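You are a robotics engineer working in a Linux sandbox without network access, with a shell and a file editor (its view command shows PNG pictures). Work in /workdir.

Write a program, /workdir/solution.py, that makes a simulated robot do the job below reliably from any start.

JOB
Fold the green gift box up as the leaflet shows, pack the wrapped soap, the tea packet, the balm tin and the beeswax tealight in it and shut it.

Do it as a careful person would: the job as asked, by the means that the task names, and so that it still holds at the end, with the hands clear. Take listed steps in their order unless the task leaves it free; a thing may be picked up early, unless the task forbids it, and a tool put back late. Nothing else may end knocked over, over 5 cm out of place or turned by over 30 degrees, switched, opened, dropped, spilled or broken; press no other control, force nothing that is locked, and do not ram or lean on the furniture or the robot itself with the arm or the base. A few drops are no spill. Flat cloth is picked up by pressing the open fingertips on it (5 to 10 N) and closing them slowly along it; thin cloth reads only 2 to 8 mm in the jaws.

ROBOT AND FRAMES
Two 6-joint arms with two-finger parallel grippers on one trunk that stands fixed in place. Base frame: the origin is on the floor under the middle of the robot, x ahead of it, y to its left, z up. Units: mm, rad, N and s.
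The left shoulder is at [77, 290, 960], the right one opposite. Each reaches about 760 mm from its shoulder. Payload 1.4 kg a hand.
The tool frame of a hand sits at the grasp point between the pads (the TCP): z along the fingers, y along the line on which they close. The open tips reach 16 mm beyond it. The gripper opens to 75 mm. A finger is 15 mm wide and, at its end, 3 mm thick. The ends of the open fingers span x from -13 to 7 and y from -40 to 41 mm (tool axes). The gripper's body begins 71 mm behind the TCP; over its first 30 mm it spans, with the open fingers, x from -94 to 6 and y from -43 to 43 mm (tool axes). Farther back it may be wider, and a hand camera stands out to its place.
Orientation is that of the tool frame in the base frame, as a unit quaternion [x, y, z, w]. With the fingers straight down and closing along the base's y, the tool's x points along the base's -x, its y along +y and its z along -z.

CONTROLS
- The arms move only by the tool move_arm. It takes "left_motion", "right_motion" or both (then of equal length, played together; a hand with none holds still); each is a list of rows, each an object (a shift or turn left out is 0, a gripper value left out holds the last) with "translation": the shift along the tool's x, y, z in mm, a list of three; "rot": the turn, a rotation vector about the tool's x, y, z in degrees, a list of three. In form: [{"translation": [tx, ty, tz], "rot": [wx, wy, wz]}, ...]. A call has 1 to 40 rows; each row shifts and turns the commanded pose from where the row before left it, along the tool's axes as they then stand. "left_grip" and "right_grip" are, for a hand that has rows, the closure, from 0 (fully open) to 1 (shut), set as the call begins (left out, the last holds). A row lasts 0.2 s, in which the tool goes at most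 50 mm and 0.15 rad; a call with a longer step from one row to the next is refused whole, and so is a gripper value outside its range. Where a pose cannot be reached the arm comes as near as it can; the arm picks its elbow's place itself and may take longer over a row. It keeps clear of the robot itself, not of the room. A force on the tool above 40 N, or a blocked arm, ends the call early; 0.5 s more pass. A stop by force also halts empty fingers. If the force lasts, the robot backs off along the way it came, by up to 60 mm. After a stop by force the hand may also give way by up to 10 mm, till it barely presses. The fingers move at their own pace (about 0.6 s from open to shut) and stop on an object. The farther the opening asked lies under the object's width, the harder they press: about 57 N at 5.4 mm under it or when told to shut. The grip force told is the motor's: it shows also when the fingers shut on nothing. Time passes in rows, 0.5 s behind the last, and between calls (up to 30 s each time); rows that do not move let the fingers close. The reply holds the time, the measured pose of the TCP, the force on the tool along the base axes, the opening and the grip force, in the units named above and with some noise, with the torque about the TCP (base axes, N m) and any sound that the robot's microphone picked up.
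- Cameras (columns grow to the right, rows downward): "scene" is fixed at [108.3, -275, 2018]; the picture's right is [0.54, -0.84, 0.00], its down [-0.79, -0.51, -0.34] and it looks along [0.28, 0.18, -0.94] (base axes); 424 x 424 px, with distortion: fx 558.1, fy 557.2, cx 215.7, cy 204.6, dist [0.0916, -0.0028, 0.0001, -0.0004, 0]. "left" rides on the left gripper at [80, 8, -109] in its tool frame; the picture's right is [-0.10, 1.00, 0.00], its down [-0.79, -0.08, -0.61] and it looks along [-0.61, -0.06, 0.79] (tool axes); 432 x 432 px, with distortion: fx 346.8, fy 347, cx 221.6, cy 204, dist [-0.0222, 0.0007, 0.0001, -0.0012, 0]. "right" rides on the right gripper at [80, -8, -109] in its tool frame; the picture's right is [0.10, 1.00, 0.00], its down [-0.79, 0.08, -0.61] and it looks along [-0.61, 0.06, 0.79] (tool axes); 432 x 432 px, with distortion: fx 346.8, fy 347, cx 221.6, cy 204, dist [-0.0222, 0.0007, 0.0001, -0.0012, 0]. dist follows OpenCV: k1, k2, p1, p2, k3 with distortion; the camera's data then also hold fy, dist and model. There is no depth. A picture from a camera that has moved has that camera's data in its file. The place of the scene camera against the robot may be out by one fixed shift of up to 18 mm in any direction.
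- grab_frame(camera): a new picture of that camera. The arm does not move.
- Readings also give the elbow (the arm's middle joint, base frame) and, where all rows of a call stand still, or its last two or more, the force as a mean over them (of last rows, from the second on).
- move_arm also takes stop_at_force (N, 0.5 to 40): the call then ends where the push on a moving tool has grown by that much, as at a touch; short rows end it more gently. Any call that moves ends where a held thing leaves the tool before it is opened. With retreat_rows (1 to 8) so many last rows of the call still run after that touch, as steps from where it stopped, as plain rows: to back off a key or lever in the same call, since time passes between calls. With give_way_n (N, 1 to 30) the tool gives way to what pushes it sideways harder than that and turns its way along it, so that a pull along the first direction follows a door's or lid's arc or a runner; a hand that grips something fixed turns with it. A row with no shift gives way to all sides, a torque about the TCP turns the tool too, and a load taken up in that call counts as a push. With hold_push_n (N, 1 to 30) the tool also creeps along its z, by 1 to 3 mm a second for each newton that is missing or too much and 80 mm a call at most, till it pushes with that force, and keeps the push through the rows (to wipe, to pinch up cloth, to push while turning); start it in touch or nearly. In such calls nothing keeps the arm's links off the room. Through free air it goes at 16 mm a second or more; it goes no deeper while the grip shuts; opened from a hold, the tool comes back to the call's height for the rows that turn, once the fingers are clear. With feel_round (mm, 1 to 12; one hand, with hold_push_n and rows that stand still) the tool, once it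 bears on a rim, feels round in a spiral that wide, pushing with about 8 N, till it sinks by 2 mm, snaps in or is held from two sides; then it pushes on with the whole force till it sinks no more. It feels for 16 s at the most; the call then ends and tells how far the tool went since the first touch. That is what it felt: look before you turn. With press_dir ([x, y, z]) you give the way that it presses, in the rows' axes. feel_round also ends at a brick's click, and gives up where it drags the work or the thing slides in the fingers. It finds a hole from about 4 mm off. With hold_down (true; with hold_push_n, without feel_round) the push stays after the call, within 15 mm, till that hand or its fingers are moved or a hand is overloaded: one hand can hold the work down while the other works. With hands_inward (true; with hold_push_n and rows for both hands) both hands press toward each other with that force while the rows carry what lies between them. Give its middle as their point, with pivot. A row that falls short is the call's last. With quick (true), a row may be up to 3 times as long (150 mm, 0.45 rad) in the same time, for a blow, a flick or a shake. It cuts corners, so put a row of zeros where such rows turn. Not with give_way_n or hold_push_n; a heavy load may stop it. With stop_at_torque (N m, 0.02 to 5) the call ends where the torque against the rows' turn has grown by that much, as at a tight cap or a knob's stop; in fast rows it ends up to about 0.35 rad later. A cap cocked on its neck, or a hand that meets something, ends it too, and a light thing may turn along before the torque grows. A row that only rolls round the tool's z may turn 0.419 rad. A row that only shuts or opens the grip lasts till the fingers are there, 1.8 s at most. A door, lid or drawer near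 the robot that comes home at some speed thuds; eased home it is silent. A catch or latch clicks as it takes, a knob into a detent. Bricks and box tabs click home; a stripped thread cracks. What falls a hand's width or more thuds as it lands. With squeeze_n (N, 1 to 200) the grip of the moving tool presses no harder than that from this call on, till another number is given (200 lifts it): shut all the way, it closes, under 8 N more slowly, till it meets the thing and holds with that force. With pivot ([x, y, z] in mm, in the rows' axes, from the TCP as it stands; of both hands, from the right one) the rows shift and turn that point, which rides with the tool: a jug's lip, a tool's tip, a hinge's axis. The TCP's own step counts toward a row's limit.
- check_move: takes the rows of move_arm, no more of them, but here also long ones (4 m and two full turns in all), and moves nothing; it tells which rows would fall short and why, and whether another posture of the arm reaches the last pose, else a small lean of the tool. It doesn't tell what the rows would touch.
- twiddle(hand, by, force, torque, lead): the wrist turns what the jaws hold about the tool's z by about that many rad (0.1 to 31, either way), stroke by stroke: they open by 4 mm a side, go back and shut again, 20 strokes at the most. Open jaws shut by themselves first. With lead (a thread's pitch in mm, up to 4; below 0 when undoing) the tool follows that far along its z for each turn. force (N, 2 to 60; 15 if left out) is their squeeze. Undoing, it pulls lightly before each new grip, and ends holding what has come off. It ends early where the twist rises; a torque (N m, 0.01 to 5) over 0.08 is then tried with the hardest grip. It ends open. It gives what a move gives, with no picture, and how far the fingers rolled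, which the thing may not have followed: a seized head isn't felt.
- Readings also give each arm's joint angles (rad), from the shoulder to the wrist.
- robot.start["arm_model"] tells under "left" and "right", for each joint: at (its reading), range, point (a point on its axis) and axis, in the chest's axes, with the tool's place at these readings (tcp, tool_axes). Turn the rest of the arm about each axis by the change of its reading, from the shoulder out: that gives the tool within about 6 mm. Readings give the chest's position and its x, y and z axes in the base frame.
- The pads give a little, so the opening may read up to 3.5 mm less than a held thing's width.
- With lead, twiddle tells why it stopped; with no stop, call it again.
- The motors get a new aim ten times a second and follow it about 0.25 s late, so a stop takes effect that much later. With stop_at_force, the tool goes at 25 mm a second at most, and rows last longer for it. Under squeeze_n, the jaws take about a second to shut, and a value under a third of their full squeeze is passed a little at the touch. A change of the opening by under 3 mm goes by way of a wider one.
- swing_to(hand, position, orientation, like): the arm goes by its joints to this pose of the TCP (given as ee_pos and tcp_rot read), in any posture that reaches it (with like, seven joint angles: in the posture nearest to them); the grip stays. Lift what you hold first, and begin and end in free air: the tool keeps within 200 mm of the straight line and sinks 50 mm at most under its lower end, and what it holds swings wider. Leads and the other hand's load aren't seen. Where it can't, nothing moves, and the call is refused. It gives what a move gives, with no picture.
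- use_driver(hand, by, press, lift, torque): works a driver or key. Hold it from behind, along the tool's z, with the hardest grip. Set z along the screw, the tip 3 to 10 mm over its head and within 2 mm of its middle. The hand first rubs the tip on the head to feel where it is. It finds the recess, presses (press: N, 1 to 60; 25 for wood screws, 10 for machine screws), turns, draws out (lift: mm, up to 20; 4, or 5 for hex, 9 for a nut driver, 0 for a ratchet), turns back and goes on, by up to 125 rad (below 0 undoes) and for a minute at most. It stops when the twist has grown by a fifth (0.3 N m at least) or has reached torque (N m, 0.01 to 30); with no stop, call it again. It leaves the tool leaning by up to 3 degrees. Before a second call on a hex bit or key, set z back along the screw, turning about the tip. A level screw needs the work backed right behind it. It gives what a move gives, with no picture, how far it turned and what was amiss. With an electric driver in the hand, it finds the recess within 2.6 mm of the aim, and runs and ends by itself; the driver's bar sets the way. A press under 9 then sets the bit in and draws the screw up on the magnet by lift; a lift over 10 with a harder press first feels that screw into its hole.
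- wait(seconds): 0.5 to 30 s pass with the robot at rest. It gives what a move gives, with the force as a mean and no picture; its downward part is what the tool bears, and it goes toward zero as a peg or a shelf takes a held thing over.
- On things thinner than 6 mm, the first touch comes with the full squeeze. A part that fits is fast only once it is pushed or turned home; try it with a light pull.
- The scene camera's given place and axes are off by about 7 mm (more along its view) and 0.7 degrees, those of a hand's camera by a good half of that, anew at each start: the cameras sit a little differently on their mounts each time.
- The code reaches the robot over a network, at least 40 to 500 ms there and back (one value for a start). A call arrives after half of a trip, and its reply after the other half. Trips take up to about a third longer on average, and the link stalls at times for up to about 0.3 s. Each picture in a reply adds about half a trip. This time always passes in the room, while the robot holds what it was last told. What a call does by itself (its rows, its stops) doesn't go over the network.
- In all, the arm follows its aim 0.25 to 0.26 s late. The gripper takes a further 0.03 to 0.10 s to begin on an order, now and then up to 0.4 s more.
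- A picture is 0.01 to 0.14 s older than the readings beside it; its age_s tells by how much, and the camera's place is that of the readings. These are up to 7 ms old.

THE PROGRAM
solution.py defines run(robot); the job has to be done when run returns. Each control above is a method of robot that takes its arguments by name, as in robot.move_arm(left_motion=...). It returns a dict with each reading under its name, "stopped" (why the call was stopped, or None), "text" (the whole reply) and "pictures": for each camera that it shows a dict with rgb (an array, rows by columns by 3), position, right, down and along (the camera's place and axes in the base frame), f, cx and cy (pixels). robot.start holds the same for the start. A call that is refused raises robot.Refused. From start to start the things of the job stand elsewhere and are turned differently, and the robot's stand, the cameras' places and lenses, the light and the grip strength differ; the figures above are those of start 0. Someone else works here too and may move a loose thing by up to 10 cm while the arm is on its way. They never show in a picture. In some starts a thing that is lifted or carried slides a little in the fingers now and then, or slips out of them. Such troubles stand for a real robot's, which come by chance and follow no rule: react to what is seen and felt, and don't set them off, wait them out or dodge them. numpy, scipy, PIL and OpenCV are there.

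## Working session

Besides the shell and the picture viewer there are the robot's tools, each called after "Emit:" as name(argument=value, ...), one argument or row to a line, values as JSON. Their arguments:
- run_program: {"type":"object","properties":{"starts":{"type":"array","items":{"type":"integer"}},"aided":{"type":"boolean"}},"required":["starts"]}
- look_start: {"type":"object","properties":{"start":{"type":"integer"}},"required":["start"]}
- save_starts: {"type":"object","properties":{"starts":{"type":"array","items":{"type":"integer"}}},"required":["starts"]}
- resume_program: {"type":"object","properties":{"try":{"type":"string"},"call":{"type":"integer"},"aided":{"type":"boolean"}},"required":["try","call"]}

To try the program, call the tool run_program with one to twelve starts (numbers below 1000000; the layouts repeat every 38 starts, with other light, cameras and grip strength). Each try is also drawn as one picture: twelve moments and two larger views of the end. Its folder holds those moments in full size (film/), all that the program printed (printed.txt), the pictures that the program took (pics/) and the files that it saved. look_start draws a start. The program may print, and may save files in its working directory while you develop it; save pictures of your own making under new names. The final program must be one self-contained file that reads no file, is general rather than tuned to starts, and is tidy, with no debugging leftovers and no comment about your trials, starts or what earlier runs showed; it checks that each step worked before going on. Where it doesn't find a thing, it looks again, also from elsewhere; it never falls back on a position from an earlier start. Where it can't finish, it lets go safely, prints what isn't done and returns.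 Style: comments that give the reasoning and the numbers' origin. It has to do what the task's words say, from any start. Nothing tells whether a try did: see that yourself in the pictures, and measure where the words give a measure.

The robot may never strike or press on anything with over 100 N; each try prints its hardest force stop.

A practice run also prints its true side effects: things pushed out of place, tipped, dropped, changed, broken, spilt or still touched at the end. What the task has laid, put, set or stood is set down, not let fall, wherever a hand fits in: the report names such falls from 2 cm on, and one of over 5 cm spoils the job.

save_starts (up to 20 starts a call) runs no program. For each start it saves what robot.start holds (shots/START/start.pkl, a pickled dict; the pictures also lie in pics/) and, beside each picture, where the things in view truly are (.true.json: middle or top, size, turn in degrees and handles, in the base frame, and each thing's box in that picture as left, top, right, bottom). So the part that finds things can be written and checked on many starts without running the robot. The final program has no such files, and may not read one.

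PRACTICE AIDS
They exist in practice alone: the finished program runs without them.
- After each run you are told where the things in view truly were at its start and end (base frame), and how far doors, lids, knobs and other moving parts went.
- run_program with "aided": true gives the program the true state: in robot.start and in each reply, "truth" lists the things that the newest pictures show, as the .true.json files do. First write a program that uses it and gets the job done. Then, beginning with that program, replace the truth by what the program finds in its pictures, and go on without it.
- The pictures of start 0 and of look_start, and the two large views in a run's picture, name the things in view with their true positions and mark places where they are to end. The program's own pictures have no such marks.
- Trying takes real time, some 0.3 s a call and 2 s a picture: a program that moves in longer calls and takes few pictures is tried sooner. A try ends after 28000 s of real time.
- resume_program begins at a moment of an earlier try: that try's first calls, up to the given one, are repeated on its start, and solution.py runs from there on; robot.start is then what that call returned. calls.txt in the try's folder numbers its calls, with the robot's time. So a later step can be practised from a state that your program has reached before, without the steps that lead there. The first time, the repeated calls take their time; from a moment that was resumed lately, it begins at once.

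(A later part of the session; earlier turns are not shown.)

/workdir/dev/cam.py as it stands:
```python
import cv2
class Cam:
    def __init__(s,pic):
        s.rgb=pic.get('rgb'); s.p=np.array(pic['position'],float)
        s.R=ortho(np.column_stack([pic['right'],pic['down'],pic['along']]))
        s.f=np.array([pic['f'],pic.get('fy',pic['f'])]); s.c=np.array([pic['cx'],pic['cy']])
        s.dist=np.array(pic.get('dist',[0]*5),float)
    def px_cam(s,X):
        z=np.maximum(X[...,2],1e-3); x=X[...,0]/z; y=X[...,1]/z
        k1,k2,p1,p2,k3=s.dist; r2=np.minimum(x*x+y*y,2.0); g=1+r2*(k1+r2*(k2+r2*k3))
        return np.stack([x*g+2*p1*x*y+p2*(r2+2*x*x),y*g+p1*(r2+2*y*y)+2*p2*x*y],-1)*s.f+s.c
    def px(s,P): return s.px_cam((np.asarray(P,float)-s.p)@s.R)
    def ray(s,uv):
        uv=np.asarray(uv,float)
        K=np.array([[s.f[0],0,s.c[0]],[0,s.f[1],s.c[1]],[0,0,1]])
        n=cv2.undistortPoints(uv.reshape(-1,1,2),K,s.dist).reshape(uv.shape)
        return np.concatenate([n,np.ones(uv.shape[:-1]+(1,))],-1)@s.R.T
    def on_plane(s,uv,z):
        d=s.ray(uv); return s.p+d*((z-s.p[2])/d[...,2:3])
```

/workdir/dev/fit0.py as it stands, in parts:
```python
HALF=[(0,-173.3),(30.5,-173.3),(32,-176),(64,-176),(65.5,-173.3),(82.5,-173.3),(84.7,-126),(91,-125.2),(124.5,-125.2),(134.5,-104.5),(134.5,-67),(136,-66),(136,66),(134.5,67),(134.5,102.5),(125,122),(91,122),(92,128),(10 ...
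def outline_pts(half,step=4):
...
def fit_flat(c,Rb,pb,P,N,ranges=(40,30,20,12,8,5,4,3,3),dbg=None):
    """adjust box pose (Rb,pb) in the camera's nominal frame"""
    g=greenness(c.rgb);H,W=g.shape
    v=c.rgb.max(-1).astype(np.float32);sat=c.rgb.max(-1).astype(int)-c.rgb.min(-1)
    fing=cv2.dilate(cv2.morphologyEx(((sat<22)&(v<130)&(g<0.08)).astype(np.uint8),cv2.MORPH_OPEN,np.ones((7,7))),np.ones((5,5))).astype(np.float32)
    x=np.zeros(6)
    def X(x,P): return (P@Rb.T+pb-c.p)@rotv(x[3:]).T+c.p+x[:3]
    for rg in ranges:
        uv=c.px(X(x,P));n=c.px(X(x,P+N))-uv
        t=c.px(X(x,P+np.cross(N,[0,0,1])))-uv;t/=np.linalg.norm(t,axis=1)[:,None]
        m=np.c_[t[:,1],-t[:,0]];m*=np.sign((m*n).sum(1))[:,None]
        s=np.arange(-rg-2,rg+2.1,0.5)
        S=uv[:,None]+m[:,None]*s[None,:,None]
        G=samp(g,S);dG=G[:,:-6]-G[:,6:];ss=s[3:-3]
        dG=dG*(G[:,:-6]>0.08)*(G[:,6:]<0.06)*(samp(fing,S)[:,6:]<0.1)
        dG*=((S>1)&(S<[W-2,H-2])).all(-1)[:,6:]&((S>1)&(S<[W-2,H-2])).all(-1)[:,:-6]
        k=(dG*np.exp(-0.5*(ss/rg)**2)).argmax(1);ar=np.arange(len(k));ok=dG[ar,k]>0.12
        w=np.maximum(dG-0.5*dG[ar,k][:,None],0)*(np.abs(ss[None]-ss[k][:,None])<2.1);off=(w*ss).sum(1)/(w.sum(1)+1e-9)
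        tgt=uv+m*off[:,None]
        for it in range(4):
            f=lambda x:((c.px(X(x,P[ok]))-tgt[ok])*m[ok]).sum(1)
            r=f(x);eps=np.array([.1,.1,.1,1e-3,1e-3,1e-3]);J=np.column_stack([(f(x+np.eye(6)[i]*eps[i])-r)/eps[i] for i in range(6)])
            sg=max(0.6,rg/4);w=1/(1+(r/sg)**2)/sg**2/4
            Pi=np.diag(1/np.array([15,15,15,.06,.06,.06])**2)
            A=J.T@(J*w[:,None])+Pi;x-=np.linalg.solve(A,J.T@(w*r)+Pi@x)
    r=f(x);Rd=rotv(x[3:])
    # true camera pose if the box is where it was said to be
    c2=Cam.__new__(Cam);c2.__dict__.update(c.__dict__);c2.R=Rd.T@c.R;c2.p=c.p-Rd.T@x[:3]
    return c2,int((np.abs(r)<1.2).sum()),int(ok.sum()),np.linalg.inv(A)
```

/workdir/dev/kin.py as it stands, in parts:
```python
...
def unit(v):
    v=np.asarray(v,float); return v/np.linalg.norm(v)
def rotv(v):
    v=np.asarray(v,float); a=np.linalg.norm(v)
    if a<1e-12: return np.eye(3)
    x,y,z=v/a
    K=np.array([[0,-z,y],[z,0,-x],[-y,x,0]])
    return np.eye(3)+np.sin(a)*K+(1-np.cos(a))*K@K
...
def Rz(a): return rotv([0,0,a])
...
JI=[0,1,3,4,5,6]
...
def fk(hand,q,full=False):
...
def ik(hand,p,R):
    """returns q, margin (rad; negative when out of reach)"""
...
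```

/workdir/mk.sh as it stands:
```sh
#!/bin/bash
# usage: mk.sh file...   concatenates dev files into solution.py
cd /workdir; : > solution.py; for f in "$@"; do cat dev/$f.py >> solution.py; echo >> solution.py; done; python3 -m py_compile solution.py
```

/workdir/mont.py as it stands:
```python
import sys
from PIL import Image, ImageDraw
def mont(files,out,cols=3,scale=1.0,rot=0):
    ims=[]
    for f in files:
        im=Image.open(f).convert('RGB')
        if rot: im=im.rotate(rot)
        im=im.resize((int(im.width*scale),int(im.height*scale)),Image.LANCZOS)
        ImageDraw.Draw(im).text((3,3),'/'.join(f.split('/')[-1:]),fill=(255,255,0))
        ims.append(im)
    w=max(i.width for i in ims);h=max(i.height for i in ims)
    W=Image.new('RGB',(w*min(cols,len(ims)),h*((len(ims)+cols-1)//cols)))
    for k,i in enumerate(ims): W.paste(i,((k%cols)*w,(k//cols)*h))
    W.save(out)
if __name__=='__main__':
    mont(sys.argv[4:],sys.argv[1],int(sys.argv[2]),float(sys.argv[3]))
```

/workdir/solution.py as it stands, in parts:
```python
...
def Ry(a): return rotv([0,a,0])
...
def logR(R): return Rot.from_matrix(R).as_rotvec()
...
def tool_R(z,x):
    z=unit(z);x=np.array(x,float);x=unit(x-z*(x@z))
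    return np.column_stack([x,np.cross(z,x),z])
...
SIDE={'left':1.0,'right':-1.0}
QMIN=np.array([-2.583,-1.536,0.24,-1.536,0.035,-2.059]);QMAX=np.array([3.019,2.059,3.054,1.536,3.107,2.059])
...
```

Emit:
run_program(
  starts=[19,4,30],
  aided=true,
)

```text
start 19: the program ran to its end; ended at 163 s after 61 calls; force stops 0; side effects: none; picture: runs/005_start19/film.png
truly, at the start (base frame, mm): green gift box middle [396.0, -121.0, 731.0], turned 9.0 degrees; wrapped soap middle [287.0, 224.0, 739.0], turned -91.0 degrees; green gift box inside top [395.0, -120.0, 733.0], turned 9.0 degrees; tea packet middle [340.0, 333.0, 739.0], turned -2.0 degrees; balm tin middle [415.0, 407.0, 739.0], turned -110.0 degrees; beeswax tealight middle [462.0, 180.0, 738.0], turned -125.0 degrees; green gift box left back ear middle [272.0, -47.0, 731.0], turned to 0.0 degrees (shut 90.0, open 0.0); green gift box left lid wing middle [268.0, 46.0, 731.0], turned to 0.0 degrees (shut 90.0, open 0.0); green gift box lid flap middle [354.0, 142.0, 731.0], turned to 0.0 degrees (shut 90.0, open 0.0); green gift box back wall middle [381.0, -29.0, 731.0], turned to -0.0 degrees (shut 90.0, open 0.0); green gift box lid middle [367.0, 59.0, 731.0], turned to -0.0 degrees (shut 90.0, open 0.0); green gift box left side middle [286.0, -139.0, 731.0], turned to 0.0 degrees (shut 90.0, open 0.0); green gift box right lid wing middle [466.0, 77.0, 731.0], turned to 0.0 degrees (shut 90.0, open 0.0); green gift box left front ear middle [301.0, -232.0, 731.0], turned to -0.0 degrees (shut 90.0, open 0.0); green gift box right back ear middle [491.0, -12.0, 731.0], turned to 0.0 degrees (shut 90.0, open 0.0); mould tube middle [302.0, 520.0, 772.0], turned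 -90.0 degrees
truly, at the end (base frame, mm): green gift box middle [396.0, -121.0, 731.0], turned 9.0 degrees; wrapped soap middle [287.0, 224.0, 739.0], turned -91.0 degrees; green gift box inside top [395.0, -120.0, 733.0], turned 9.0 degrees; tea packet middle [340.0, 333.0, 739.0], turned -2.0 degrees; balm tin middle [415.0, 407.0, 739.0], turned -110.0 degrees; green gift box left front ear middle [301.0, -232.0, 731.0], turned to -0.0 degrees (shut 90.0, open 0.0); mould tube middle [302.0, 520.0, 772.0], turned -90.0 degrees; green gift box left side middle [286.0, -139.0, 731.0], turned to 0.0 degrees (shut 90.0, open 0.0); green gift box inner wall middle [419.0, -269.0, 731.0], turned to -0.0 degrees (shut 90.0, open 0.0); green gift box wall top middle [415.0, -242.0, 731.0], turned to -0.0 degrees (shut 90.0, open 0.0); mould tube middle [387.0, 520.0, 772.0], turned -90.0 degrees; green gift box front wall middle [410.0, -214.0, 731.0], turned to -0.0 degrees (shut 90.0, open 0.0); mould tube middle [302.0, 595.0, 772.0], turned -90.0 degrees; green gift box lid flap middle [354.0, 142.0, 731.0], turned to 0.0 degrees (shut 90.0, open 0.0); mould tube middle [387.0, 595.0, 772.0], turned -90.0 degrees; green gift box left back ear middle [272.0, -47.0, 731.0], turned to 0.0 degrees (shut 90.0, open 0.0)
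truly, parts that move: green gift box left back ear turns from 90 (shut) to 0 (open) degrees: 0 at the start, 0 to 0 on the way, 0 at the end; green gift box left lid wing turns from 90 (shut) to 0 (open) degrees: 0 at the start, 0 to 0 on the way, 0 at the end; green gift box lid flap turns from 90 (shut) to 0 (open) degrees: 0 at the start, 0 to 0 on the way, 0 at the end; green gift box back wall turns from 90 (shut) to 0 (open) degrees: -0 at the start, -0 to -0 on the way, -0 at the end; green gift box lid turns from 90 (shut) to 0 (open) degrees: -0 at the start, -0 to -0 on the way, -0 at the end; green gift box left side turns from 90 (shut) to 0 (open) degrees: 0 at the start, 0 to 0 on the way, 0 at the end; green gift box right lid wing turns from 90 (shut) to 0 (open) degrees: 0 at the start, 0 to 0 on the way, 0 at the end; green gift box left front ear turns from 90 (shut) to 0 (open) degrees: -0 at the start, -0 to -0 on the way, -0 at the end

start 4: the program ran to its end; ended at 152 s after 61 calls; force stops 0; side effects: none; picture: runs/005_start4/film.png
truly, at the start (base frame, mm): green gift box middle [420.0, -109.0, 731.0], turned -10.0 degrees; wrapped soap middle [526.0, 245.0, 739.0], turned -168.0 degrees; tea packet middle [341.0, 269.0, 739.0], turned -74.0 degrees; balm tin middle [379.0, 371.0, 739.0], turned -146.0 degrees; beeswax tealight middle [451.0, 264.0, 738.0], turned 98.0 degrees; mould tube middle [352.0, 520.0, 772.0], turned -90.0 degrees; mould tube middle [437.0, 520.0, 772.0], turned -90.0 degrees; green gift box left back ear middle [326.0, 1.0, 731.0], turned to 0.0 degrees (shut 90.0, open 0.0); mould tube middle [352.0, 595.0, 772.0], turned -90.0 degrees; mould tube middle [437.0, 595.0,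 772.0], turned -90.0 degrees; green gift box left side middle [310.0, -90.0, 731.0], turned to 0.0 degrees (shut 90.0, open 0.0); green gift box left lid wing middle [352.0, 90.0, 731.0], turned to 0.0 degrees (shut 90.0, open 0.0); green gift box back wall middle [436.0, -17.0, 731.0], turned to -0.0 degrees (shut 90.0, open 0.0); wick pin middle [582.0, 605.0, 800.0], turned -90.0 degrees; green gift box lid middle [451.0, 70.0, 731.0], turned to -0.0 degrees (shut 90.0, open 0.0); green gift box left front ear middle [294.0, -184.0, 731.0], turned to -0.0 degrees (shut 90.0, open 0.0)
truly, at the end (base frame, mm): green gift box middle [420.0, -109.0, 731.0], turned -10.0 degrees; wrapped soap middle [526.0, 245.0, 739.0], turned -168.0 degrees; green gift box inside top [420.0, -108.0, 733.0], turned -10.0 degrees; tea packet middle [341.0, 269.0, 739.0], turned -74.0 degrees; balm tin middle [379.0, 371.0, 739.0], turned -146.0 degrees; beeswax tealight middle [451.0, 264.0, 738.0], turned 98.0 degrees; green gift box left front ear middle [294.0, -184.0, 731.0], turned to -0.0 degrees (shut 90.0, open 0.0); green gift box inner wall middle [394.0, -256.0, 731.0], turned to -0.0 degrees (shut 90.0, open 0.0); green gift box wall top middle [399.0, -229.0, 731.0], turned to -0.0 degrees (shut 90.0, open 0.0); green gift box front wall middle [404.0, -202.0, 731.0], turned to -0.0 degrees (shut 90.0, open 0.0); green gift box left side middle [310.0, -90.0, 731.0], turned to 0.0 degrees (shut 90.0, open 0.0); green gift box left lid wing middle [352.0, 90.0, 731.0], turned to 0.0 degrees (shut 90.0, open 0.0); green gift box lid flap middle [465.0, 153.0, 731.0], turned to 0.0 degrees (shut 90.0, open 0.0); green gift box right front ear middle [513.0, -222.0,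 731.0], turned to -0.0 degrees (shut 90.0, open 0.0); green gift box left back ear middle [326.0, 1.0, 731.0], turned to 0.0 degrees (shut 90.0, open 0.0); green gift box lid middle [451.0, 70.0, 731.0], turned to -0.0 degrees (shut 90.0, open 0.0)
truly, parts that move: green gift box left back ear turns from 90 (shut) to 0 (open) degrees: 0 at the start, 0 to 0 on the way, 0 at the end; green gift box left side turns from 90 (shut) to 0 (open) degrees: 0 at the start, 0 to 0 on the way, 0 at the end; green gift box left lid wing turns from 90 (shut) to 0 (open) degrees: 0 at the start, 0 to 0 on the way, 0 at the end; green gift box back wall turns from 90 (shut) to 0 (open) degrees: -0 at the start, -0 to -0 on the way, -0 at the end; green gift box lid turns from 90 (shut) to 0 (open) degrees: -0 at the start, -0 to -0 on the way, -0 at the end; green gift box left front ear turns from 90 (shut) to 0 (open) degrees: -0 at the start, -0 to -0 on the way, -0 at the end; green gift box lid flap turns from 90 (shut) to 0 (open) degrees: 0 at the start, 0 to 0 on the way, 0 at the end; green gift box front wall turns from 90 (shut) to 0 (open) degrees: -0 at the start, -0 to -0 on the way, -0 at the end

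start 30: the program ran to its end; ended at 162 s after 61 calls; force stops 0; side effects: none; picture: runs/005_start30/film.png
truly, at the start (base frame, mm): green gift box middle [461.0, -73.0, 731.0], turned -14.0 degrees; wrapped soap middle [544.0, 277.0, 739.0], turned -166.0 degrees; green gift box inside top [461.0, -71.0, 733.0], turned -14.0 degrees; tea packet middle [379.0, 274.0, 739.0], turned -30.0 degrees; balm tin middle [352.0, 152.0, 739.0], turned 116.0 degrees; beeswax tealight middle [454.0, 390.0, 738.0], turned 155.0 degrees; green gift box left side middle [353.0, -46.0, 731.0], turned to 0.0 degrees (shut 90.0, open 0.0); green gift box left front ear middle [330.0, -138.0, 731.0], turned to -0.0 degrees (shut 90.0, open 0.0); green gift box left back ear middle [376.0, 45.0, 731.0], turned to 0.0 degrees (shut 90.0, open 0.0); green gift box front wall middle [438.0, -164.0, 731.0], turned to -0.0 degrees (shut 90.0, open 0.0); green gift box wall top middle [431.0, -191.0, 731.0], turned to -0.0 degrees (shut 90.0, open 0.0); green gift box left lid wing middle [409.0, 131.0, 731.0], turned to 0.0 degrees (shut 90.0, open 0.0); green gift box inner wall middle [424.0, -217.0, 731.0], turned to -0.0 degrees (shut 90.0, open 0.0); green gift box back wall middle [484.0, 18.0, 731.0], turned to -0.0 degrees (shut 90.0, open 0.0); green gift box lid flap middle [527.0, 185.0, 731.0], turned to 0.0 degrees (shut 90.0, open 0.0); green gift box lid middle [506.0, 104.0, 731.0], turned to -0.0 degrees (shut 90.0, open 0.0)
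truly, at the end (base frame, mm): green gift box middle [461.0, -73.0, 731.0], turned -14.0 degrees; wrapped soap middle [544.0, 277.0, 739.0], turned -166.0 degrees; green gift box inside top [461.0, -71.0, 733.0], turned -14.0 degrees; tea packet middle [379.0, 274.0, 739.0], turned -30.0 degrees; balm tin middle [352.0, 152.0, 739.0], turned 116.0 degrees; beeswax tealight middle [454.0, 390.0, 738.0], turned 155.0 degrees; mould tube middle [402.0, 520.0, 772.0], turned -90.0 degrees; green gift box left front ear middle [330.0, -138.0, 731.0], turned to -0.0 degrees (shut 90.0, open 0.0); green gift box inner wall middle [424.0, -217.0, 731.0], turned to -0.0 degrees (shut 90.0, open 0.0); green gift box wall top middle [431.0, -191.0, 731.0], turned to -0.0 degrees (shut 90.0, open 0.0); green gift box left lid wing middle [409.0, 131.0, 731.0], turned to 0.0 degrees (shut 90.0, open 0.0); green gift box front wall middle [438.0, -164.0, 731.0], turned to -0.0 degrees (shut 90.0, open 0.0); mould tube middle [402.0, 595.0, 772.0], turned -90.0 degrees; mould tube middle [487.0, 520.0, 772.0], turned -90.0 degrees; green gift box left side middle [353.0, -46.0, 731.0], turned to 0.0 degrees (shut 90.0, open 0.0); green gift box left back ear middle [376.0, 45.0, 731.0], turned to 0.0 degrees (shut 90.0, open 0.0)
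truly, parts that move: green gift box left side turns from 90 (shut) to 0 (open) degrees: 0 at the start, 0 to 0 on the way, 0 at the end; green gift box left front ear turns from 90 (shut) to 0 (open) degrees: -0 at the start, -0 to -0 on the way, -0 at the end; green gift box left back ear turns from 90 (shut) to 0 (open) degrees: 0 at the start, 0 to 0 on the way, 0 at the end; green gift box front wall turns from 90 (shut) to 0 (open) degrees: -0 at the start, -0 to -0 on the way, -0 at the end; green gift box wall top turns from 90 (shut) to 0 (open) degrees: -0 at the start, -0 to -0 on the way, -0 at the end; green gift box left lid wing turns from 90 (shut) to 0 (open) degrees: 0 at the start, 0 to 0 on the way, 0 at the end; green gift box inner wall turns from 90 (shut) to 0 (open) degrees: -0 at the start, -0 to -0 on the way, -0 at the end; green gift box back wall turns from 90 (shut) to 0 (open) degrees: -0 at the start, -0 to -0 on the way, -0 at the end
```

```bash
cd /workdir; ls runs; d=$(ls -d runs/*|tail -1); cat $d/printed.txt; python3 mont.py /tmp/a.png 8 0.5 $d/pics/*.png
```

```text
003_start0
004_start19
005_start19
005_start30
005_start4
```

View /tmp/a.png

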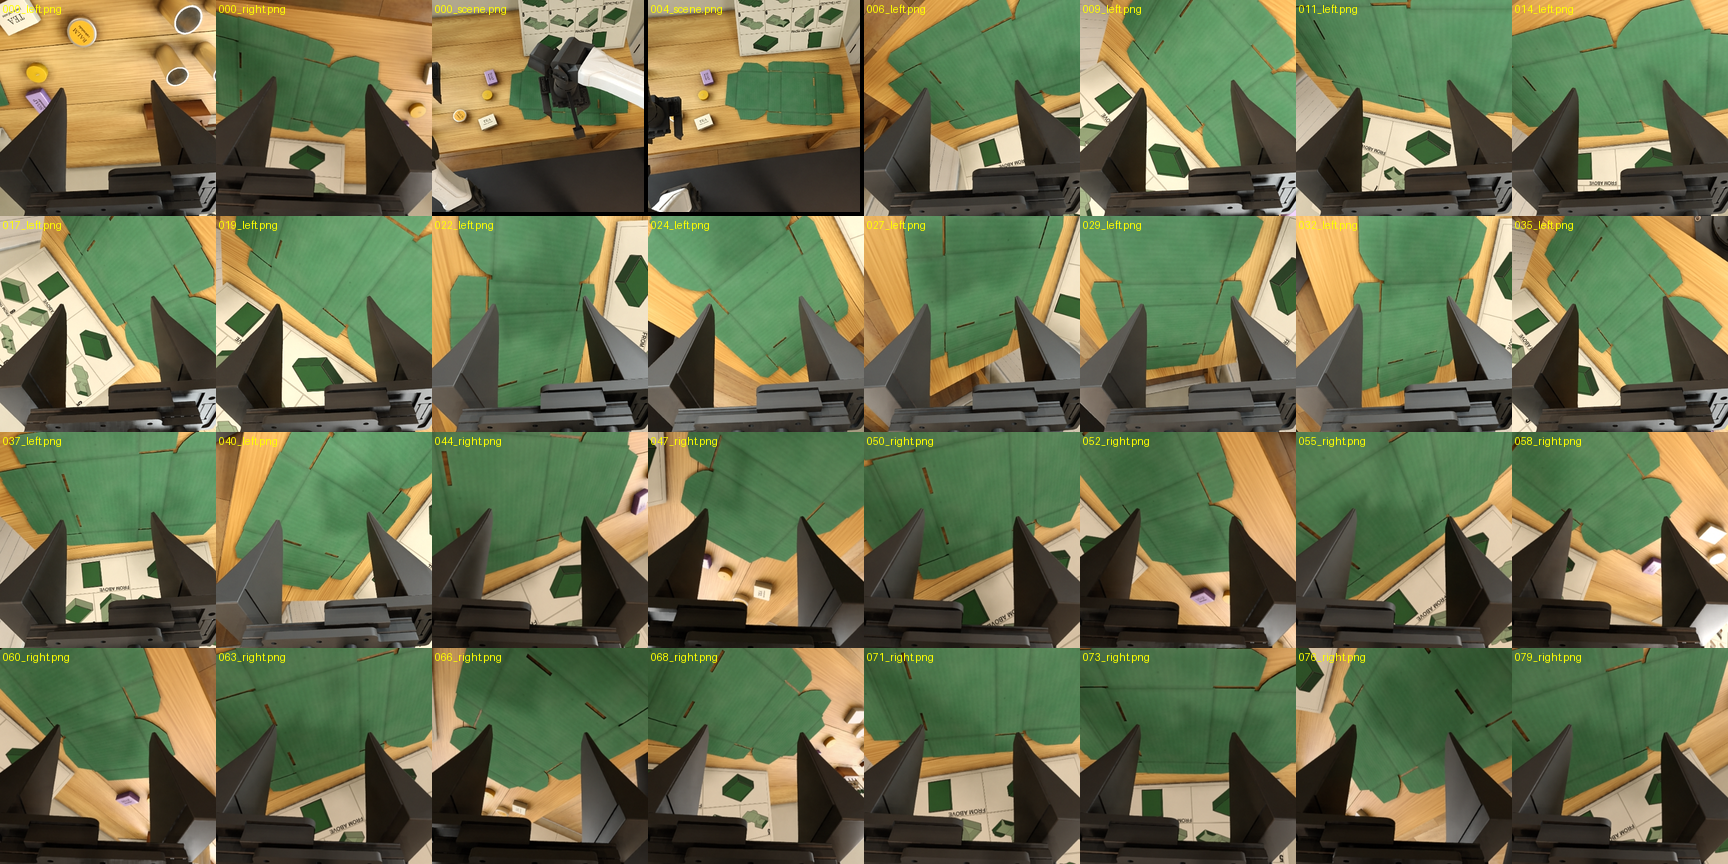

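```bash
cd /workdir; python3 - <<'E'
s=open('dev/fit0.py').read()
s=s.replace("    return c2,int(","    c2.obs=(P[ok][np.abs(r)<1.5]@Rb.T+pb,tgt[ok][np.abs(r)<1.5],m[ok][np.abs(r)<1.5])\n    return c2,int(")
open('dev/fit0.py','w').write(s)
E
cat >> dev/off.py <<'E'
def boxtruth(i):
    T={}
    for f in glob.glob(f'/workdir/shots/{i}/pics/*.true.json'):
        for t in json.load(open(f))['things']: T[t['name']]=t
    c=np.array(T['green gift box']['centre']);yaw=T['green gift box']['yaw']*D
    for n in('green gift box lid flap',):
        if n in T: d=np.array(T[n]['handles'][0])-c;yaw=np.arctan2(-d[0],d[1])
    return c,yaw
E
cat > /tmp/t.py <<'E'
exec(open('dev/off.py').read());exec(open('dev/fit0.py').read())
P,N=outline_pts(HALF)
out={}
for st in (19,4,30):
    L=pickle.load(open(f'runs/005_start{st}/log.pkl','rb'));ctr,yaw=boxtruth(st)
    for h in('left','right'):
        rows=[]
        for l in L:
            if 'left_ee_pos' in l['r']: r=l['r'];cmd=l['cmd']
            if l['tag']!='grab '+h: continue
            c=Cam(l['pics'][h]);c2,n,m,C=fit_flat(c,Rz(yaw),np.r_[ctr[:2],732.5],P,N)
            q=np.array(r[h+'_joint angles'])[JI];p=np.array(r[h+'_ee_pos']);R=Rot.from_quat(r[h+'_tcp_rot']).as_matrix()
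            Rt=c2.R@c.R.T@R;pt=c2.p+c2.R@c.R.T@(p-c.p)
            if st==19: print(h[0],n,m,'q',q,'dp',(pt-p).round(1),'dq',((ik(h,pt,Rt)[0]-q)/D).round(1),'trk',((q-ik(h,*cmd[h])[0])*1000).astype(int))
            if n>0.75*m: rows.append(dict(q=q,p=p,R=R,c=c,obs=c2.obs,qc=ik(h,*cmd[h])[0]))
        out[st,h]=[{k:(v if k!='c' else v.__dict__) for k,v in r.items()} for r in rows]
pickle.dump(out,open('/tmp/cal.pkl','wb'))
E
python3 /tmp/t.py
```

```text
l 161 161 q [0.9  0.6  1.27 1.19 1.53 0.24] dp [-5.2 -8.   7.3] dq [ 1.9 -4.2  4.6 -5.1  1.9  1.7] trk [  0 -14  24   5   8 -13]
l 138 138 q [0.55 0.48 1.64 0.77 1.07 1.19] dp [-5.7 -2.7 10.4] dq [ 1.2 -4.1  3.5 -3.5  1.5  1.1] trk [  6  33 -19  20  16 -15]
l 176 181 q [0.49 0.36 1.96 0.57 1.18 0.24] dp [-2.5 -1.2  7.1] dq [ 0.9 -4.6  4.7 -4.9  1.3  0.4] trk [ 10  23 -14  16  -8  17]
l 186 189 q [0.74 0.35 1.85 0.79 1.45 0.23] dp [-3.6 -6.4  7.7] dq [ 1.9 -4.4  4.  -4.5  1.9  1.7] trk [ -5   0  13  -6 -11  -1]
l 139 140 q [0.75 0.01 2.33 0.15 1.4  1.46] dp [-9.5 -2.3 16.8] dq [ 2.5 -5.2  2.8 -1.8  3.1  2.1] trk [ -8  18 -16  23   9 -15]
l 106 108 q [0.51 0.66 1.45 0.87 1.11 0.9 ] dp [-0.3  1.   3.2] dq [ 0.  -3.4  4.9 -5.4  0.1 -0.5] trk [  8 -21  17 -10  20  16]
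l 113 116 q [ 1.19  0.61  1.7   0.86  2.2  -0.36] dp [-11.8 -15.    7.2] dq [ 2.8 -1.4  0.3 -1.2  1.3  3.6] trk [ -2   1 -10  -6 -20  17]
l 157 158 q [ 0.98  0.36  1.77  0.77  1.85 -1.37] dp [ -9.9 -12.1  14.8] dq [ 2.5 -3.1  1.8 -2.6  1.1  2.5] trk [  9  25 -16  11  13  16]
l 164 167 q [ 1.19  0.56  1.77  0.58  2.   -0.52] dp [-10.8 -12.8  11.4] dq [ 2.5 -2.4  1.7 -2.9  2.   2.3] trk [ -3 -16  16  19 -15 -13]
l 178 183 q [ 0.66  0.47  1.71  0.82  1.52 -0.97] dp [-1.5 -8.6 12. ] dq [ 1.6 -3.8  3.2 -3.9  1.1  1.2] trk [ 7 25 18 -9 16 18]
l 209 214 q [0.5  0.4  1.7  0.91 0.96 1.07] dp [-8.7 -1.3  6.3] dq [ 1.4 -4.9  4.8 -4.6  1.9  1.2] trk [ 10  26  -3  -4  19 -14]
l 168 168 q [1.   0.67 1.18 1.18 1.69 0.73] dp [-7.  -6.6  8.5] dq [ 1.6 -4.9  5.9 -5.8  1.3  1.3] trk [ -5 -15   7  -1 -17  15]
l 158 158 q [ 1.12  0.83  1.08  1.26  1.89 -0.02] dp [ -8.3 -13.1   6.4] dq [ 2.1 -3.   3.5 -4.4  1.4  2.2] trk [ -6 -23  14  -8 -14  20]
l 167 170 q [ 1.15  0.58  1.76  0.62  2.09 -0.4 ] dp [-11.  -12.4  10.4] dq [ 2.6 -2.2  1.6 -2.3  1.9  2.9] trk [ -9  31 -20  22 -19  18]
r 142 145 q [ 0.77  0.3   1.9   0.68  1.59 -1.13] dp [-13.2   3.8   0.5] dq [ 1.8 -3.6  5.3 -5.5  0.8  6.8] trk [ -8 -12  18  12 -16  12]
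r 114 117 q [0.16 0.28 2.   0.75 1.19 0.59] dp [6.4 6.6 5.2] dq [ 0.2 -2.   1.9 -3.7 -0.7  4.8] trk [  7  18 -14 -12  22 -17]
r 121 121 q [0.47 0.09 2.51 0.02 1.36 1.13] dp [-0.   7.2 11.6] dq [ 1.1 -3.3  3.5 -5.1  0.4  5.3] trk [-10  18 -15  17 -14 -17]
r 161 162 q [ 0.71  0.29  1.61  1.17  1.47 -0.01] dp [-14.4  15.6  -2.8] dq [ 3.  -4.4  6.  -6.5  0.6  8.4] trk [-10 -21  24 -15 -12  17]
r 119 120 q [0.44 0.07 2.29 0.47 1.45 0.89] dp [0.7 7.9 9.6] dq [ 0.5 -3.8  3.1 -3.7 -0.7  4.7] trk [  6  19 -13  10  15 -16]
r 151 152 q [ 0.33  0.18  2.16  0.54  1.34 -1.57] dp [-9.3 -3.1  2.8] dq [-0.1 -5.   6.5 -6.2 -0.1  4.9] trk [  7 -16  19 -13  11  15]
r 181 189 q [ 0.17  0.18  1.9   1.03  1.13 -0.28] dp [-7.4  8.5  1.8] dq [ 1.2 -5.7  5.9 -6.   0.1  6.2] trk [  5  -3  17 -12  19 -16]
r 103 104 q [0.56 0.51 1.48 1.11 1.59 0.85] dp [ 5.1 11.7  2.2] dq [ 0.1 -1.6  2.  -3.9 -1.5  4.9] trk [ -9 -17  16  -8 -14 -16]
r 132 134 q [0.81 0.26 2.08 0.66 1.81 1.07] dp [-3.4 16.9  1.2] dq [ 2.1 -1.8  2.4 -4.  -0.   7.2] trk [ -6  26 -16  16 -14  -8]
r 187 187 q [ 0.8  -0.19  2.75 -0.05  1.86 -1.37] dp [-13.4  -0.9   3.5] dq [ 2.4 -5.   4.3 -3.1  1.5  6.7] trk [ -4  13 -13  18 -13  18]
r 147 147 q [0.51 0.07 2.34 0.34 1.34 0.94] dp [-2.4 12.4  7.1] dq [ 2.2 -3.6  4.1 -5.9  0.9  6.6] trk [  8 -15  22 -18  16 -13]
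r 181 181 q [ 0.81 -0.02  2.26  0.57  1.72 -0.52] dp [-15.3  10.2  -0.7] dq [ 3.3 -3.6  4.2 -4.3  1.5  8.2] trk [ -6  18  23 -18 -14  16]
r 119 119 q [0.1  0.4  2.12 0.43 0.88 0.49] dp [0.5 6.  7.5] dq [ 0.6 -3.3  3.6 -5.2 -0.2  5.2] trk [  4 -21  23  16  26 -12]
r 138 139 q [-0.04  0.23  2.36  0.36  0.88  0.91] dp [ 1.8  2.1 10.5] dq [-0.  -4.1  3.2 -3.9 -0.4  4.8] trk [ 9 19 -7  4 -4 -9]
```

```bash
cd /workdir; cat > /tmp/t2.py <<'E'
exec(open('dev/off.py').read())
from scipy.optimize import least_squares
out=pickle.load(open('/tmp/cal.pkl','rb'))
def grav(h,q):
    p,R,P,A=fk(h,q,True)
    ms=[(1.47,(P[1]+P[2])/2,1),(0.98,(P[2]+P[3])/2,2),(0.47,(P[3]+P[4])/2,3),(0.4,P[4]+R[:,2]*20,4),(0.75,P[4]+R@[5,0,80],5)]
    return np.array([sum(m*9.81e-3*np.cross(c-P[j],[0,0,-1])@A[j] for m,c,k in ms if k>=j) for j in range(6)])
def run(key,use):
    rows=out[key];h=key[1]
    for r in rows:
        c=Cam.__new__(Cam);c.__dict__.update(r['c']);r['cam']=c
        r['tc']=r['R'].T@(c.p-r['p']);r['Rc']=r['R'].T@c.R;r['g']=grav(h,r['q'])
        p,R=fk(h,r['q']);r['pp']=r['p']-p;r['RR']=R.T@r['R']
    groups={'off':(6,.08),'cam':(6,[4,4,4,.007,.007,.007]),'box':(3,[.5,.5,.004]),'sag':(6,.02),'gain':(6,.03),'bl':(6,.01),'base':(6,[5,5,5,.02,.02,.02]),'tool':(6,[8,8,8,.06,.06,.06]),'len':(3,5),'gs':(6,.02),'f':(3,[.01,3,3]),'s1':(6,.03),'c1':(6,.03)}
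    sl={};sig=[]
    for g in use: n,s=groups[g];sl[g]=slice(len(sig),len(sig)+n);sig+=list(np.broadcast_to(s,n))
    sig=np.array(sig);ctr=np.r_[boxtruth(key[0])[0][:2],0]
    def res(x,per=False):
        x=x*sig;G=lambda g:x[sl[g]] if g in sl else np.zeros(groups[g][0]);E=[]
        for r in rows:
            q=r['q']+G('off')+G('sag')*r['g']+G('gain')*(r['q']-[.6,.4,1.8,.7,1.57,0])+G('bl')*np.clip((r['q']-r['qc'])/.01,-1,1)+G('gs')*np.tanh(r['g']/.05)+G('s1')*np.sin(r['q'])+G('c1')*np.cos(r['q'])
            p,R,P,A=fk(h,q,True);ln=G('len');p=p+r['pp']+ln[0]*unit(P[2]-P[1])+ln[1]*unit(P[3]-P[2])+ln[2]*unit(P[4]-P[3]);R=R@r['RR']
            t=G('tool');p=p+R@t[:3];R=R@rotv(t[3:])
            b=G('base');p=P[0]+rotv(b[3:])@(p-P[0])+b[:3];R=rotv(b[3:])@R
            cm=G('cam');cp=p+R@(r['tc']+cm[:3]);cR=R@rotv(cm[3:])@r['Rc']
            Pw,tg,m=[a[::3] for a in r['obs']];bx=G('box');Pw=(Pw-ctr)@Rz(bx[2]).T+ctr+[bx[0],bx[1],0]
            f=G('f');c=r['cam'];uv=(c.px_cam((Pw-cp)@cR)-c.c)*(1+f[0])+c.c+f[1:]
            E.append(((uv-tg)*m).sum(1))
        if per: return E
        return np.r_[np.concatenate(E),x/sig]
    s=least_squares(res,np.zeros(len(sig)),max_nfev=8)
    E=res(s.x,True);x=s.x*sig
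    print(key,'+'.join(use),'rms %.2f'%np.sqrt(np.mean(np.concatenate(E)**2)))
    return {g:x[sl[g]] for g in sl}
if __name__=='__main__':
  for key in [(19,'left'),(19,'right')]:
    for extra in [[],['sag'],['gain'],['bl'],['base'],['len'],['f'],['gs'],['sag','bl'],['sag','gain','bl','base','tool','len','gs']]:
        r=run(key,['off','cam','box']+extra)
E
time python3 /tmp/t2.py
```

```text
(19, 'left') off+cam+box rms 1.08
(19, 'left') off+cam+box+sag rms 0.86
(19, 'left') off+cam+box+gain rms 0.88
(19, 'left') off+cam+box+bl rms 0.78
(19, 'left') off+cam+box+base rms 0.85
(19, 'left') off+cam+box+len rms 0.98
(19, 'left') off+cam+box+f rms 1.05
(19, 'left') off+cam+box+gs rms 0.99
(19, 'left') off+cam+box+sag+bl rms 0.68
(19, 'left') off+cam+box+sag+gain+bl+base+tool+len+gs rms 0.46
(19, 'right') off+cam+box rms 1.15
(19, 'right') off+cam+box+sag rms 1.07
(19, 'right') off+cam+box+gain rms 1.07
(19, 'right') off+cam+box+bl rms 1.05
(19, 'right') off+cam+box+base rms 0.67
(19, 'right') off+cam+box+len rms 1.14
(19, 'right') off+cam+box+f rms 1.10
(19, 'right') off+cam+box+gs rms 1.09
(19, 'right') off+cam+box+sag+bl rms 1.01
(19, 'right') off+cam+box+sag+gain+bl+base+tool+len+gs rms 0.46
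real	0m44.591s
user	0m55.974s
sys	0m0.290s
```

```bash
cd /workdir; cat > /tmp/t3.py <<'E'
import os;os.environ['OMP_NUM_THREADS']='1'
exec(open('/tmp/t2.py').read().split('if __name__')[0])
for key in out:
    r=run(key,['off','cam','box'])
    r=run(key,['off','cam','box','base','sag','bl'])
    for g,v in r.items():
        if g=='box': continue
        if g in('cam','base'): v=np.r_[v[:3],v[3:]/D]
        else: v=v/D
        print('   ',g,v)
print(np.array([r['g'] for r in out[key]]).mean(0),np.array([r['g'] for r in out[key]]).std(0))
E
time python3 /tmp/t3.py
```

```text
(19, 'left') off+cam+box rms 1.08
(19, 'left') off+cam+box+base+sag+bl rms 0.55
    off [ 0.45 -0.8   0.9  -4.17  0.75 -0.05]
    cam [ 0.32  3.24 -3.42 -0.21 -0.31 -0.05]
    base [-17.08   0.44   3.29  -0.01  -0.44   0.17]
    sag [ 0.    0.06 -0.11  0.25  0.56  0.83]
    bl [0.19 0.09 0.07 0.06 0.07 0.05]
(19, 'right') off+cam+box rms 1.15
(19, 'right') off+cam+box+base+sag+bl rms 0.48
    off [-0.24 -0.08  0.47 -4.48 -1.04  5.19]
    cam [ 0.78  5.96  2.36  0.08  0.21 -0.05]
    base [-19.17  -6.12  -0.01  -0.62  -0.9    0.12]
    sag [ 0.    0.04 -0.1   0.21  0.05  0.43]
    bl [0.17 0.05 0.03 0.03 0.1  0.16]
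(4, 'left') off+cam+box rms 1.01
(4, 'left') off+cam+box+base+sag+bl rms 0.50
    off [-0.07 -1.75  1.67 -1.98 -0.84 -0.01]
    cam [ 3.28  3.59 -1.75 -0.03 -0.29 -0.07]
    base [-9.82  2.66 -4.8   0.56 -0.35  0.03]
    sag [-0.    0.08 -0.34  0.43  0.23  0.13]
    bl [0.22 0.05 0.03 0.05 0.07 0.11]
(4, 'right') off+cam+box rms 0.94
(4, 'right') off+cam+box+base+sag+bl rms 0.53
    off [-0.01 -0.21  0.12  0.61  0.26  0.86]
    cam [-1.06  3.67 -0.58 -0.27 -0.14 -0.07]
    base [ 3.66  0.07 -2.04 -0.06 -0.31  0.04]
    sag [-0.    0.03  0.03  0.09 -0.15  0.1 ]
    bl [0.24 0.21 0.14 0.05 0.15 0.1 ]
(30, 'left') off+cam+box rms 1.07
(30, 'left') off+cam+box+base+sag+bl rms 0.50
    off [ 0.45 -1.25  0.83  3.25  1.83  0.63]
    cam [-1.11  1.53  0.42 -0.04 -0.04 -0.04]
    base [ 8.29 -1.04 -5.48  0.19 -0.44  0.09]
    sag [ 0.    0.08 -0.21  0.59  0.41 -0.27]
    bl [0.28 0.1  0.02 0.07 0.05 0.1 ]
(30, 'right') off+cam+box rms 1.05
(30, 'right') off+cam+box+base+sag+bl rms 0.54
    off [-0.28  0.42 -1.28 -0.15  0.55 -1.83]
    cam [-2.61  4.17  3.99 -0.12 -0.27 -0.14]
    base [-4.97  2.02 -3.91 -0.21 -0.77  0.28]
    sag [ 0.    0.04  0.1   0.15 -0.04 -0.18]
    bl [0.31 0.08 0.02 0.01 0.07 0.06]
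[ 0.    8.86  5.12  0.47 -0.03  0.  ] [0.   1.57 0.32 0.26 0.19 0.01]
real	0m23.552s
user	0m23.164s
sys	0m0.183s
```

```bash
cd /workdir; cat > /tmp/t3.py <<'E'
import os;os.environ['OMP_NUM_THREADS']='1'
s=open('/tmp/t2.py').read().split('if __name__')[0]
s=s.replace("q=r['q']+G('off')","q=r['q']+SAG*r['g']+BL*np.clip((r['q']-r['qc'])/(0.6*FR),-1,1)+G('off')").replace("'off':(6,.08)","'off':(6,[.01,.015,.015,.06,.04,.06])").replace("[5,5,5,.02,.02,.02]","[15,15,8,.012,.012,.012]")
exec(s)
SAG=np.array([0,.04,0,.3,.2,0])*D;BL=np.array([.24,.08,.05,.05,.08,.09])*D;FR=np.array([8,23,18,15,16,16])*1e-3
C={}
for key in out:
    r=run(key,['off','cam','box','base']);C[key]={k:v.round(5).tolist() for k,v in r.items()}
open('dev/cal0.py','w').write('CAL='+repr(C)+'\n')
E
python3 /tmp/t3.py
cat > dev/bot1.py <<'E'
import pickle,time
np.set_printoptions(precision=1,suppress=True,linewidth=200)
HANDS=('left','right')
SAG=np.array([0,.04,0,.3,.2,0])*D;BL=np.array([.24,.08,.05,.05,.08,.09])*D;FR=np.array([8,22,18,15,16,16])*1e-3
CAMP={'right':np.array([80,-8,-109.]),'left':np.array([80,8,-109.])}
def grav(h,q):
    p,R,P,A=fk(h,q,True)
    ms=[(1.47,(P[1]+P[2])/2,1),(0.98,(P[2]+P[3])/2,2),(0.47,(P[3]+P[4])/2,3),(0.4,P[4]+R[:,2]*20,4),(0.75,P[4]+R@[5,0,80],5)]
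    return np.array([sum(m*9.81e-3*((c[0]-P[j][0])*A[j][1]-(c[1]-P[j][1])*A[j][0]) for m,c,k in ms if k>=j) for j in range(6)])
class Arm:
    def __init__(s,h,r,cal=None):
        s.h=h;s.off=np.zeros(6);s.base=np.zeros(6);s.cam=np.zeros(6)
        if cal: s.off,s.base,s.cam=[np.array(cal[k]) for k in('off','base','cam')]
        s.o=np.array([60,300*SIDE[h],960.]);s.read(r);s.qc=s.q.copy();s.qd=s.q.copy();s.dir=np.zeros(6);s.lag=np.zeros(6);s.bias=np.zeros(6)
    def read(s,r):
        p=np.array(r[s.h+'_ee_pos']);R=Rot.from_quat(r[s.h+'_tcp_rot']).as_matrix()
        q=np.array(r[s.h+'_joint angles'])[JI];s.q=q;s.pr=p;s.Rr=R
    def true(s,q,lag=0):
        p,R=fk(s.h,q+s.off+SAG*grav(s.h,q)+BL*lag);B=rotv(s.base[3:])
        return s.o+B@(p-s.o)+s.base[:3],B@R
    def motor(s,p,R):
        B=rotv(s.base[3:]);q,m=ik(s.h,s.o+(np.asarray(p,float)-s.o-s.base[:3])@B,B.T@R)
        q=q-s.off-SAG*grav(s.h,q)
        return q,min(m,(q-QMIN).min(),(QMAX-q).min())
    def pose(s): return s.true(s.q,np.clip((s.q-s.qc)/(0.6*FR),-1,1))
    def aim(s): return s.true(s.qd)
    def rows(s,qs,ff=1.0):
        out=[]
        for qd in qs:
            s.dir=np.clip(s.dir+(qd-s.qd)/0.002,-1,1);s.qd=qd
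            qc=np.clip(qd+(FR+BL)*s.dir*ff+s.bias,QMIN+0.03,QMAX-0.03)
            p0,R0=fk(s.h,s.qc);p,R=fk(s.h,qc);w=logR(R0.T@R)
            f=max(1,np.linalg.norm(p-p0)/49,np.linalg.norm(w)/0.147)
            if f>1: qc=s.qc+(qc-s.qc)/f*0.98;p,R=fk(s.h,qc);w=logR(R0.T@R)
            out.append({'translation':(R0.T@(p-p0)).tolist(),'rot':(w/D).tolist()});s.qc=qc
        return out
class Bot:
    def __init__(s,robot,start=None):
        s.robot=robot; s.r=robot.start; s.log=[];s.n=0
        s.arm={h:Arm(h,s.r,CAL.get((start,h))) for h in HANDS}
    def take(s,r,tag=''):
        s.n+=1
        if 'left_ee_pos' in r:
            s.r=r
            for a in s.arm.values(): a.read(r)
            if r['stopped']: print('STOPPED',r['stopped'])
        s.last=r
        s.log.append(dict(tag=tag,r={k:v for k,v in r.items() if k!='pictures'},pics=r.get('pictures'),qc={h:a.qc for h,a in s.arm.items()},pose={h:a.pose() for h,a in s.arm.items()}))
        return r
    def line(s,h,p,R=None,step=25,n=None,start=None):
        p0,R0=start or s.arm[h].aim();R=R0 if R is None else R;p=np.array(p,float);w=logR(R0.T@R)
        n=n or int(max(1,np.ceil(np.linalg.norm(p-p0)/step),np.ceil(np.linalg.norm(w)/0.1)))
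        return [(p0+(p-p0)*k/n,R0@rotv(w*k/n)) for k in range(1,n+1)]
    def joints(s,h,poses):
        out=[]
        for p,R in poses:
            q,m=s.arm[h].motor(p,R)
            if m<0.04: print('REACH',h,p,m,q*10)
            out.append(q)
        return out
    def playq(s,paths,grip=None,ff=1.0,**kw):
        n=max(len(v) for v in paths.values());paths={h:v+[v[-1]]*(n-len(v)) for h,v in paths.items()}
        for i in range(0,n,40):
            a={h+'_motion':s.arm[h].rows(v[i:i+40],ff) for h,v in paths.items()}
            for h,g in (grip or {}).items(): a[h+'_grip']=g
            r=s.take(s.robot.move_arm(**a,**kw),'move')
        return r
    def play(s,paths,grip=None,**kw): return s.playq({h:s.joints(h,v) for h,v in paths.items()},grip,**kw)
    def go(s,h,p,R=None,step=25,g=None,**kw):
        return s.play({h:s.line(h,p,R,step)},None if g is None else {h:g},**kw)
    def jpath(s,h,p,R):
        q0=s.arm[h].qd;q1=s.joints(h,[(p,R)])[0]
        K=np.linspace(0,1,9);F=[fk(h,q0+(q1-q0)*k) for k in K]
        n=max(max(np.linalg.norm(a[0]-b[0])/40,np.linalg.norm(logR(a[1].T@b[1]))/0.125) for a,b in zip(F,F[1:]))*8
        n=int(np.ceil(n+1e-6));return [q0+(q1-q0)*k/n for k in range(1,n+1)]+[q1]
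    def jgo(s,h,p,R,g=None): return s.playq({h:s.jpath(h,p,R)},None if g is None else {h:g})
    def grip(s,h,g,n=3,**kw): return s.playq({h:[s.arm[h].qd]*n},{h:g},**kw)
    def grab(s,c): return s.take(s.robot.grab_frame(camera=c),'grab '+c)
    def rep(s,h,tag='',B=None):
        a=s.arm[h];p,R=a.pose();pc,Rc=a.aim();e=p-pc
        if B is not None: p=(p+R[:,2]*16-B[0])@B[1];e=e@B[1]
        print(s.n,tag,h[0],'p',p,'err',e,'dq',np.round(1000*(a.q-a.qc)).astype(int),'F',s.r[h+'_force'],s.r[h+'_opening'])
    def hinges(s,tag=''):
        T=truth(s.last);b=T.get('green gift box')
        print('   ',tag,b and (b['centre'],b['yaw'],b['tilt']),{''.join(w[0] for w in k.split()) if ' ' in k else k:v['now'] for k,v in T.items() if 'now' in v})
    def save(s): pickle.dump(s.log,open('log.pkl','wb'))
def truth(r): return {t['name'].replace('green gift box ',''):t for t in r['truth']}
def down(pitch=0,yaw=0,roll=0):
    return Rz(yaw*D)@Ry(np.pi-pitch*D)@Rz(roll*D)
def look(h,tgt,dist,az,el,roll=0):
    """camera looks at tgt from direction az/el"""
    d=np.array([np.cos(el*D)*np.cos(az*D),np.cos(el*D)*np.sin(az*D),-np.sin(el*D)])
    R=tool_R(d,[0,0,-1] if el<80 else [-np.cos(az*D),-np.sin(az*D),0])@Rz(roll*D)@Ry(27*D)
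    return np.array(tgt)-d*dist-R@CAMP[h],R
E
cat > dev/e3.py <<'E'
def run(robot):
    b=Bot(robot,19)
    b.jgo('right',[430,-330,900],down(20,0));b.rep('right')
    for y in (60,-80):
        p,R=look('left',[655,y,900],270,-10,25);print(p);b.jgo('left',p,R);b.rep('left');b.grab('left')
    b.jgo('left',[300,200,900],down(0,0));b.rep('left')
    tp=np.array([400,-30,800.])
    p,R=look('left',tp+[0,0,50],260,-75,5,180);print(p)
    b.jgo('left',p,R);b.rep('left')
    for roll in (0,45,-45,90):
        b.jgo('right',tp,down(0,15,roll));b.rep('right');b.grab('left')
    b.grip('right',1);b.grab('left');b.grab('right')
    b.save()
E
cat > /tmp/fake.py <<'E'
# dry run: checks reach only
import sys,pickle
src=open('/workdir/solution.py').read();G={};exec(src,G)
import numpy as np
st=int(sys.argv[1]);d=pickle.load(open(f'/workdir/shots/{st}/start.pkl','rb'))
import glob,json
d['truth']=[t for f in glob.glob(f'/workdir/shots/{st}/pics/*.true.json') for t in json.load(open(f))['things']]
class R:
    start=d
    def move_arm(s,**k): return d
    def grab_frame(s,**k): return d
    def wait(s,**k): return d
G['Bot'].rep=lambda *a,**k:None;G['Bot'].hinges=lambda *a,**k:None;G['Bot'].save=lambda s:None
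G['run'](R())
E
./mk.sh kin cam cal0 bot1 e3; python3 /tmp/fake.py 19
```

```text
(19, 'left') off+cam+box+base rms 0.64
(19, 'right') off+cam+box+base rms 0.57
(4, 'left') off+cam+box+base rms 0.66
(4, 'right') off+cam+box+base rms 0.66
(30, 'left') off+cam+box+base rms 0.60
(30, 'right') off+cam+box+base rms 0.59
[540.8  72.  977.5]
[540.8 -68.  977.5]
REACH left [540.8 -68.  977.5] -0.34908264443350956 [ 6.9 11.3  2.4 12.4 18.6  4.2]
[374.6  95.7 839.3]
REACH left [374.6  95.7 839.3] -1.1077930717757223 [  2.4  16.7  18.4 -25.8   6.1 -25.2]
```

```bash
cd /workdir; cat > dev/e3.py <<'E'
def run(robot):
    b=Bot(robot,19)
    b.jgo('right',[430,-330,900],down(20,0));b.rep('right')
    for y in (100,0):
        p,R=look('left',[655,y,900],290,-20,25);b.jgo('left',p,R);b.rep('left');b.grab('left')
    b.jgo('left',[300,200,900],down(0,0));b.rep('left')
    tp=np.array([440,-130,860.])
    p,R=look('left',tp+[0,0,30],300,-60,0,0);print(p,p+R@CAMP['left'])
    b.jgo('left',p,R);b.rep('left')
    for roll in (0,45,-45,90):
        b.jgo('right',tp,down(0,30,roll));b.rep('right');b.grab('left')
    b.grip('right',1);b.grab('left');b.grab('right')
    b.save()
E
./mk.sh kin cam cal0 bot1 e3; python3 /tmp/fake.py 19
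```

```text
[349.8  10.2 911.8] [290.  129.8 890. ]
```

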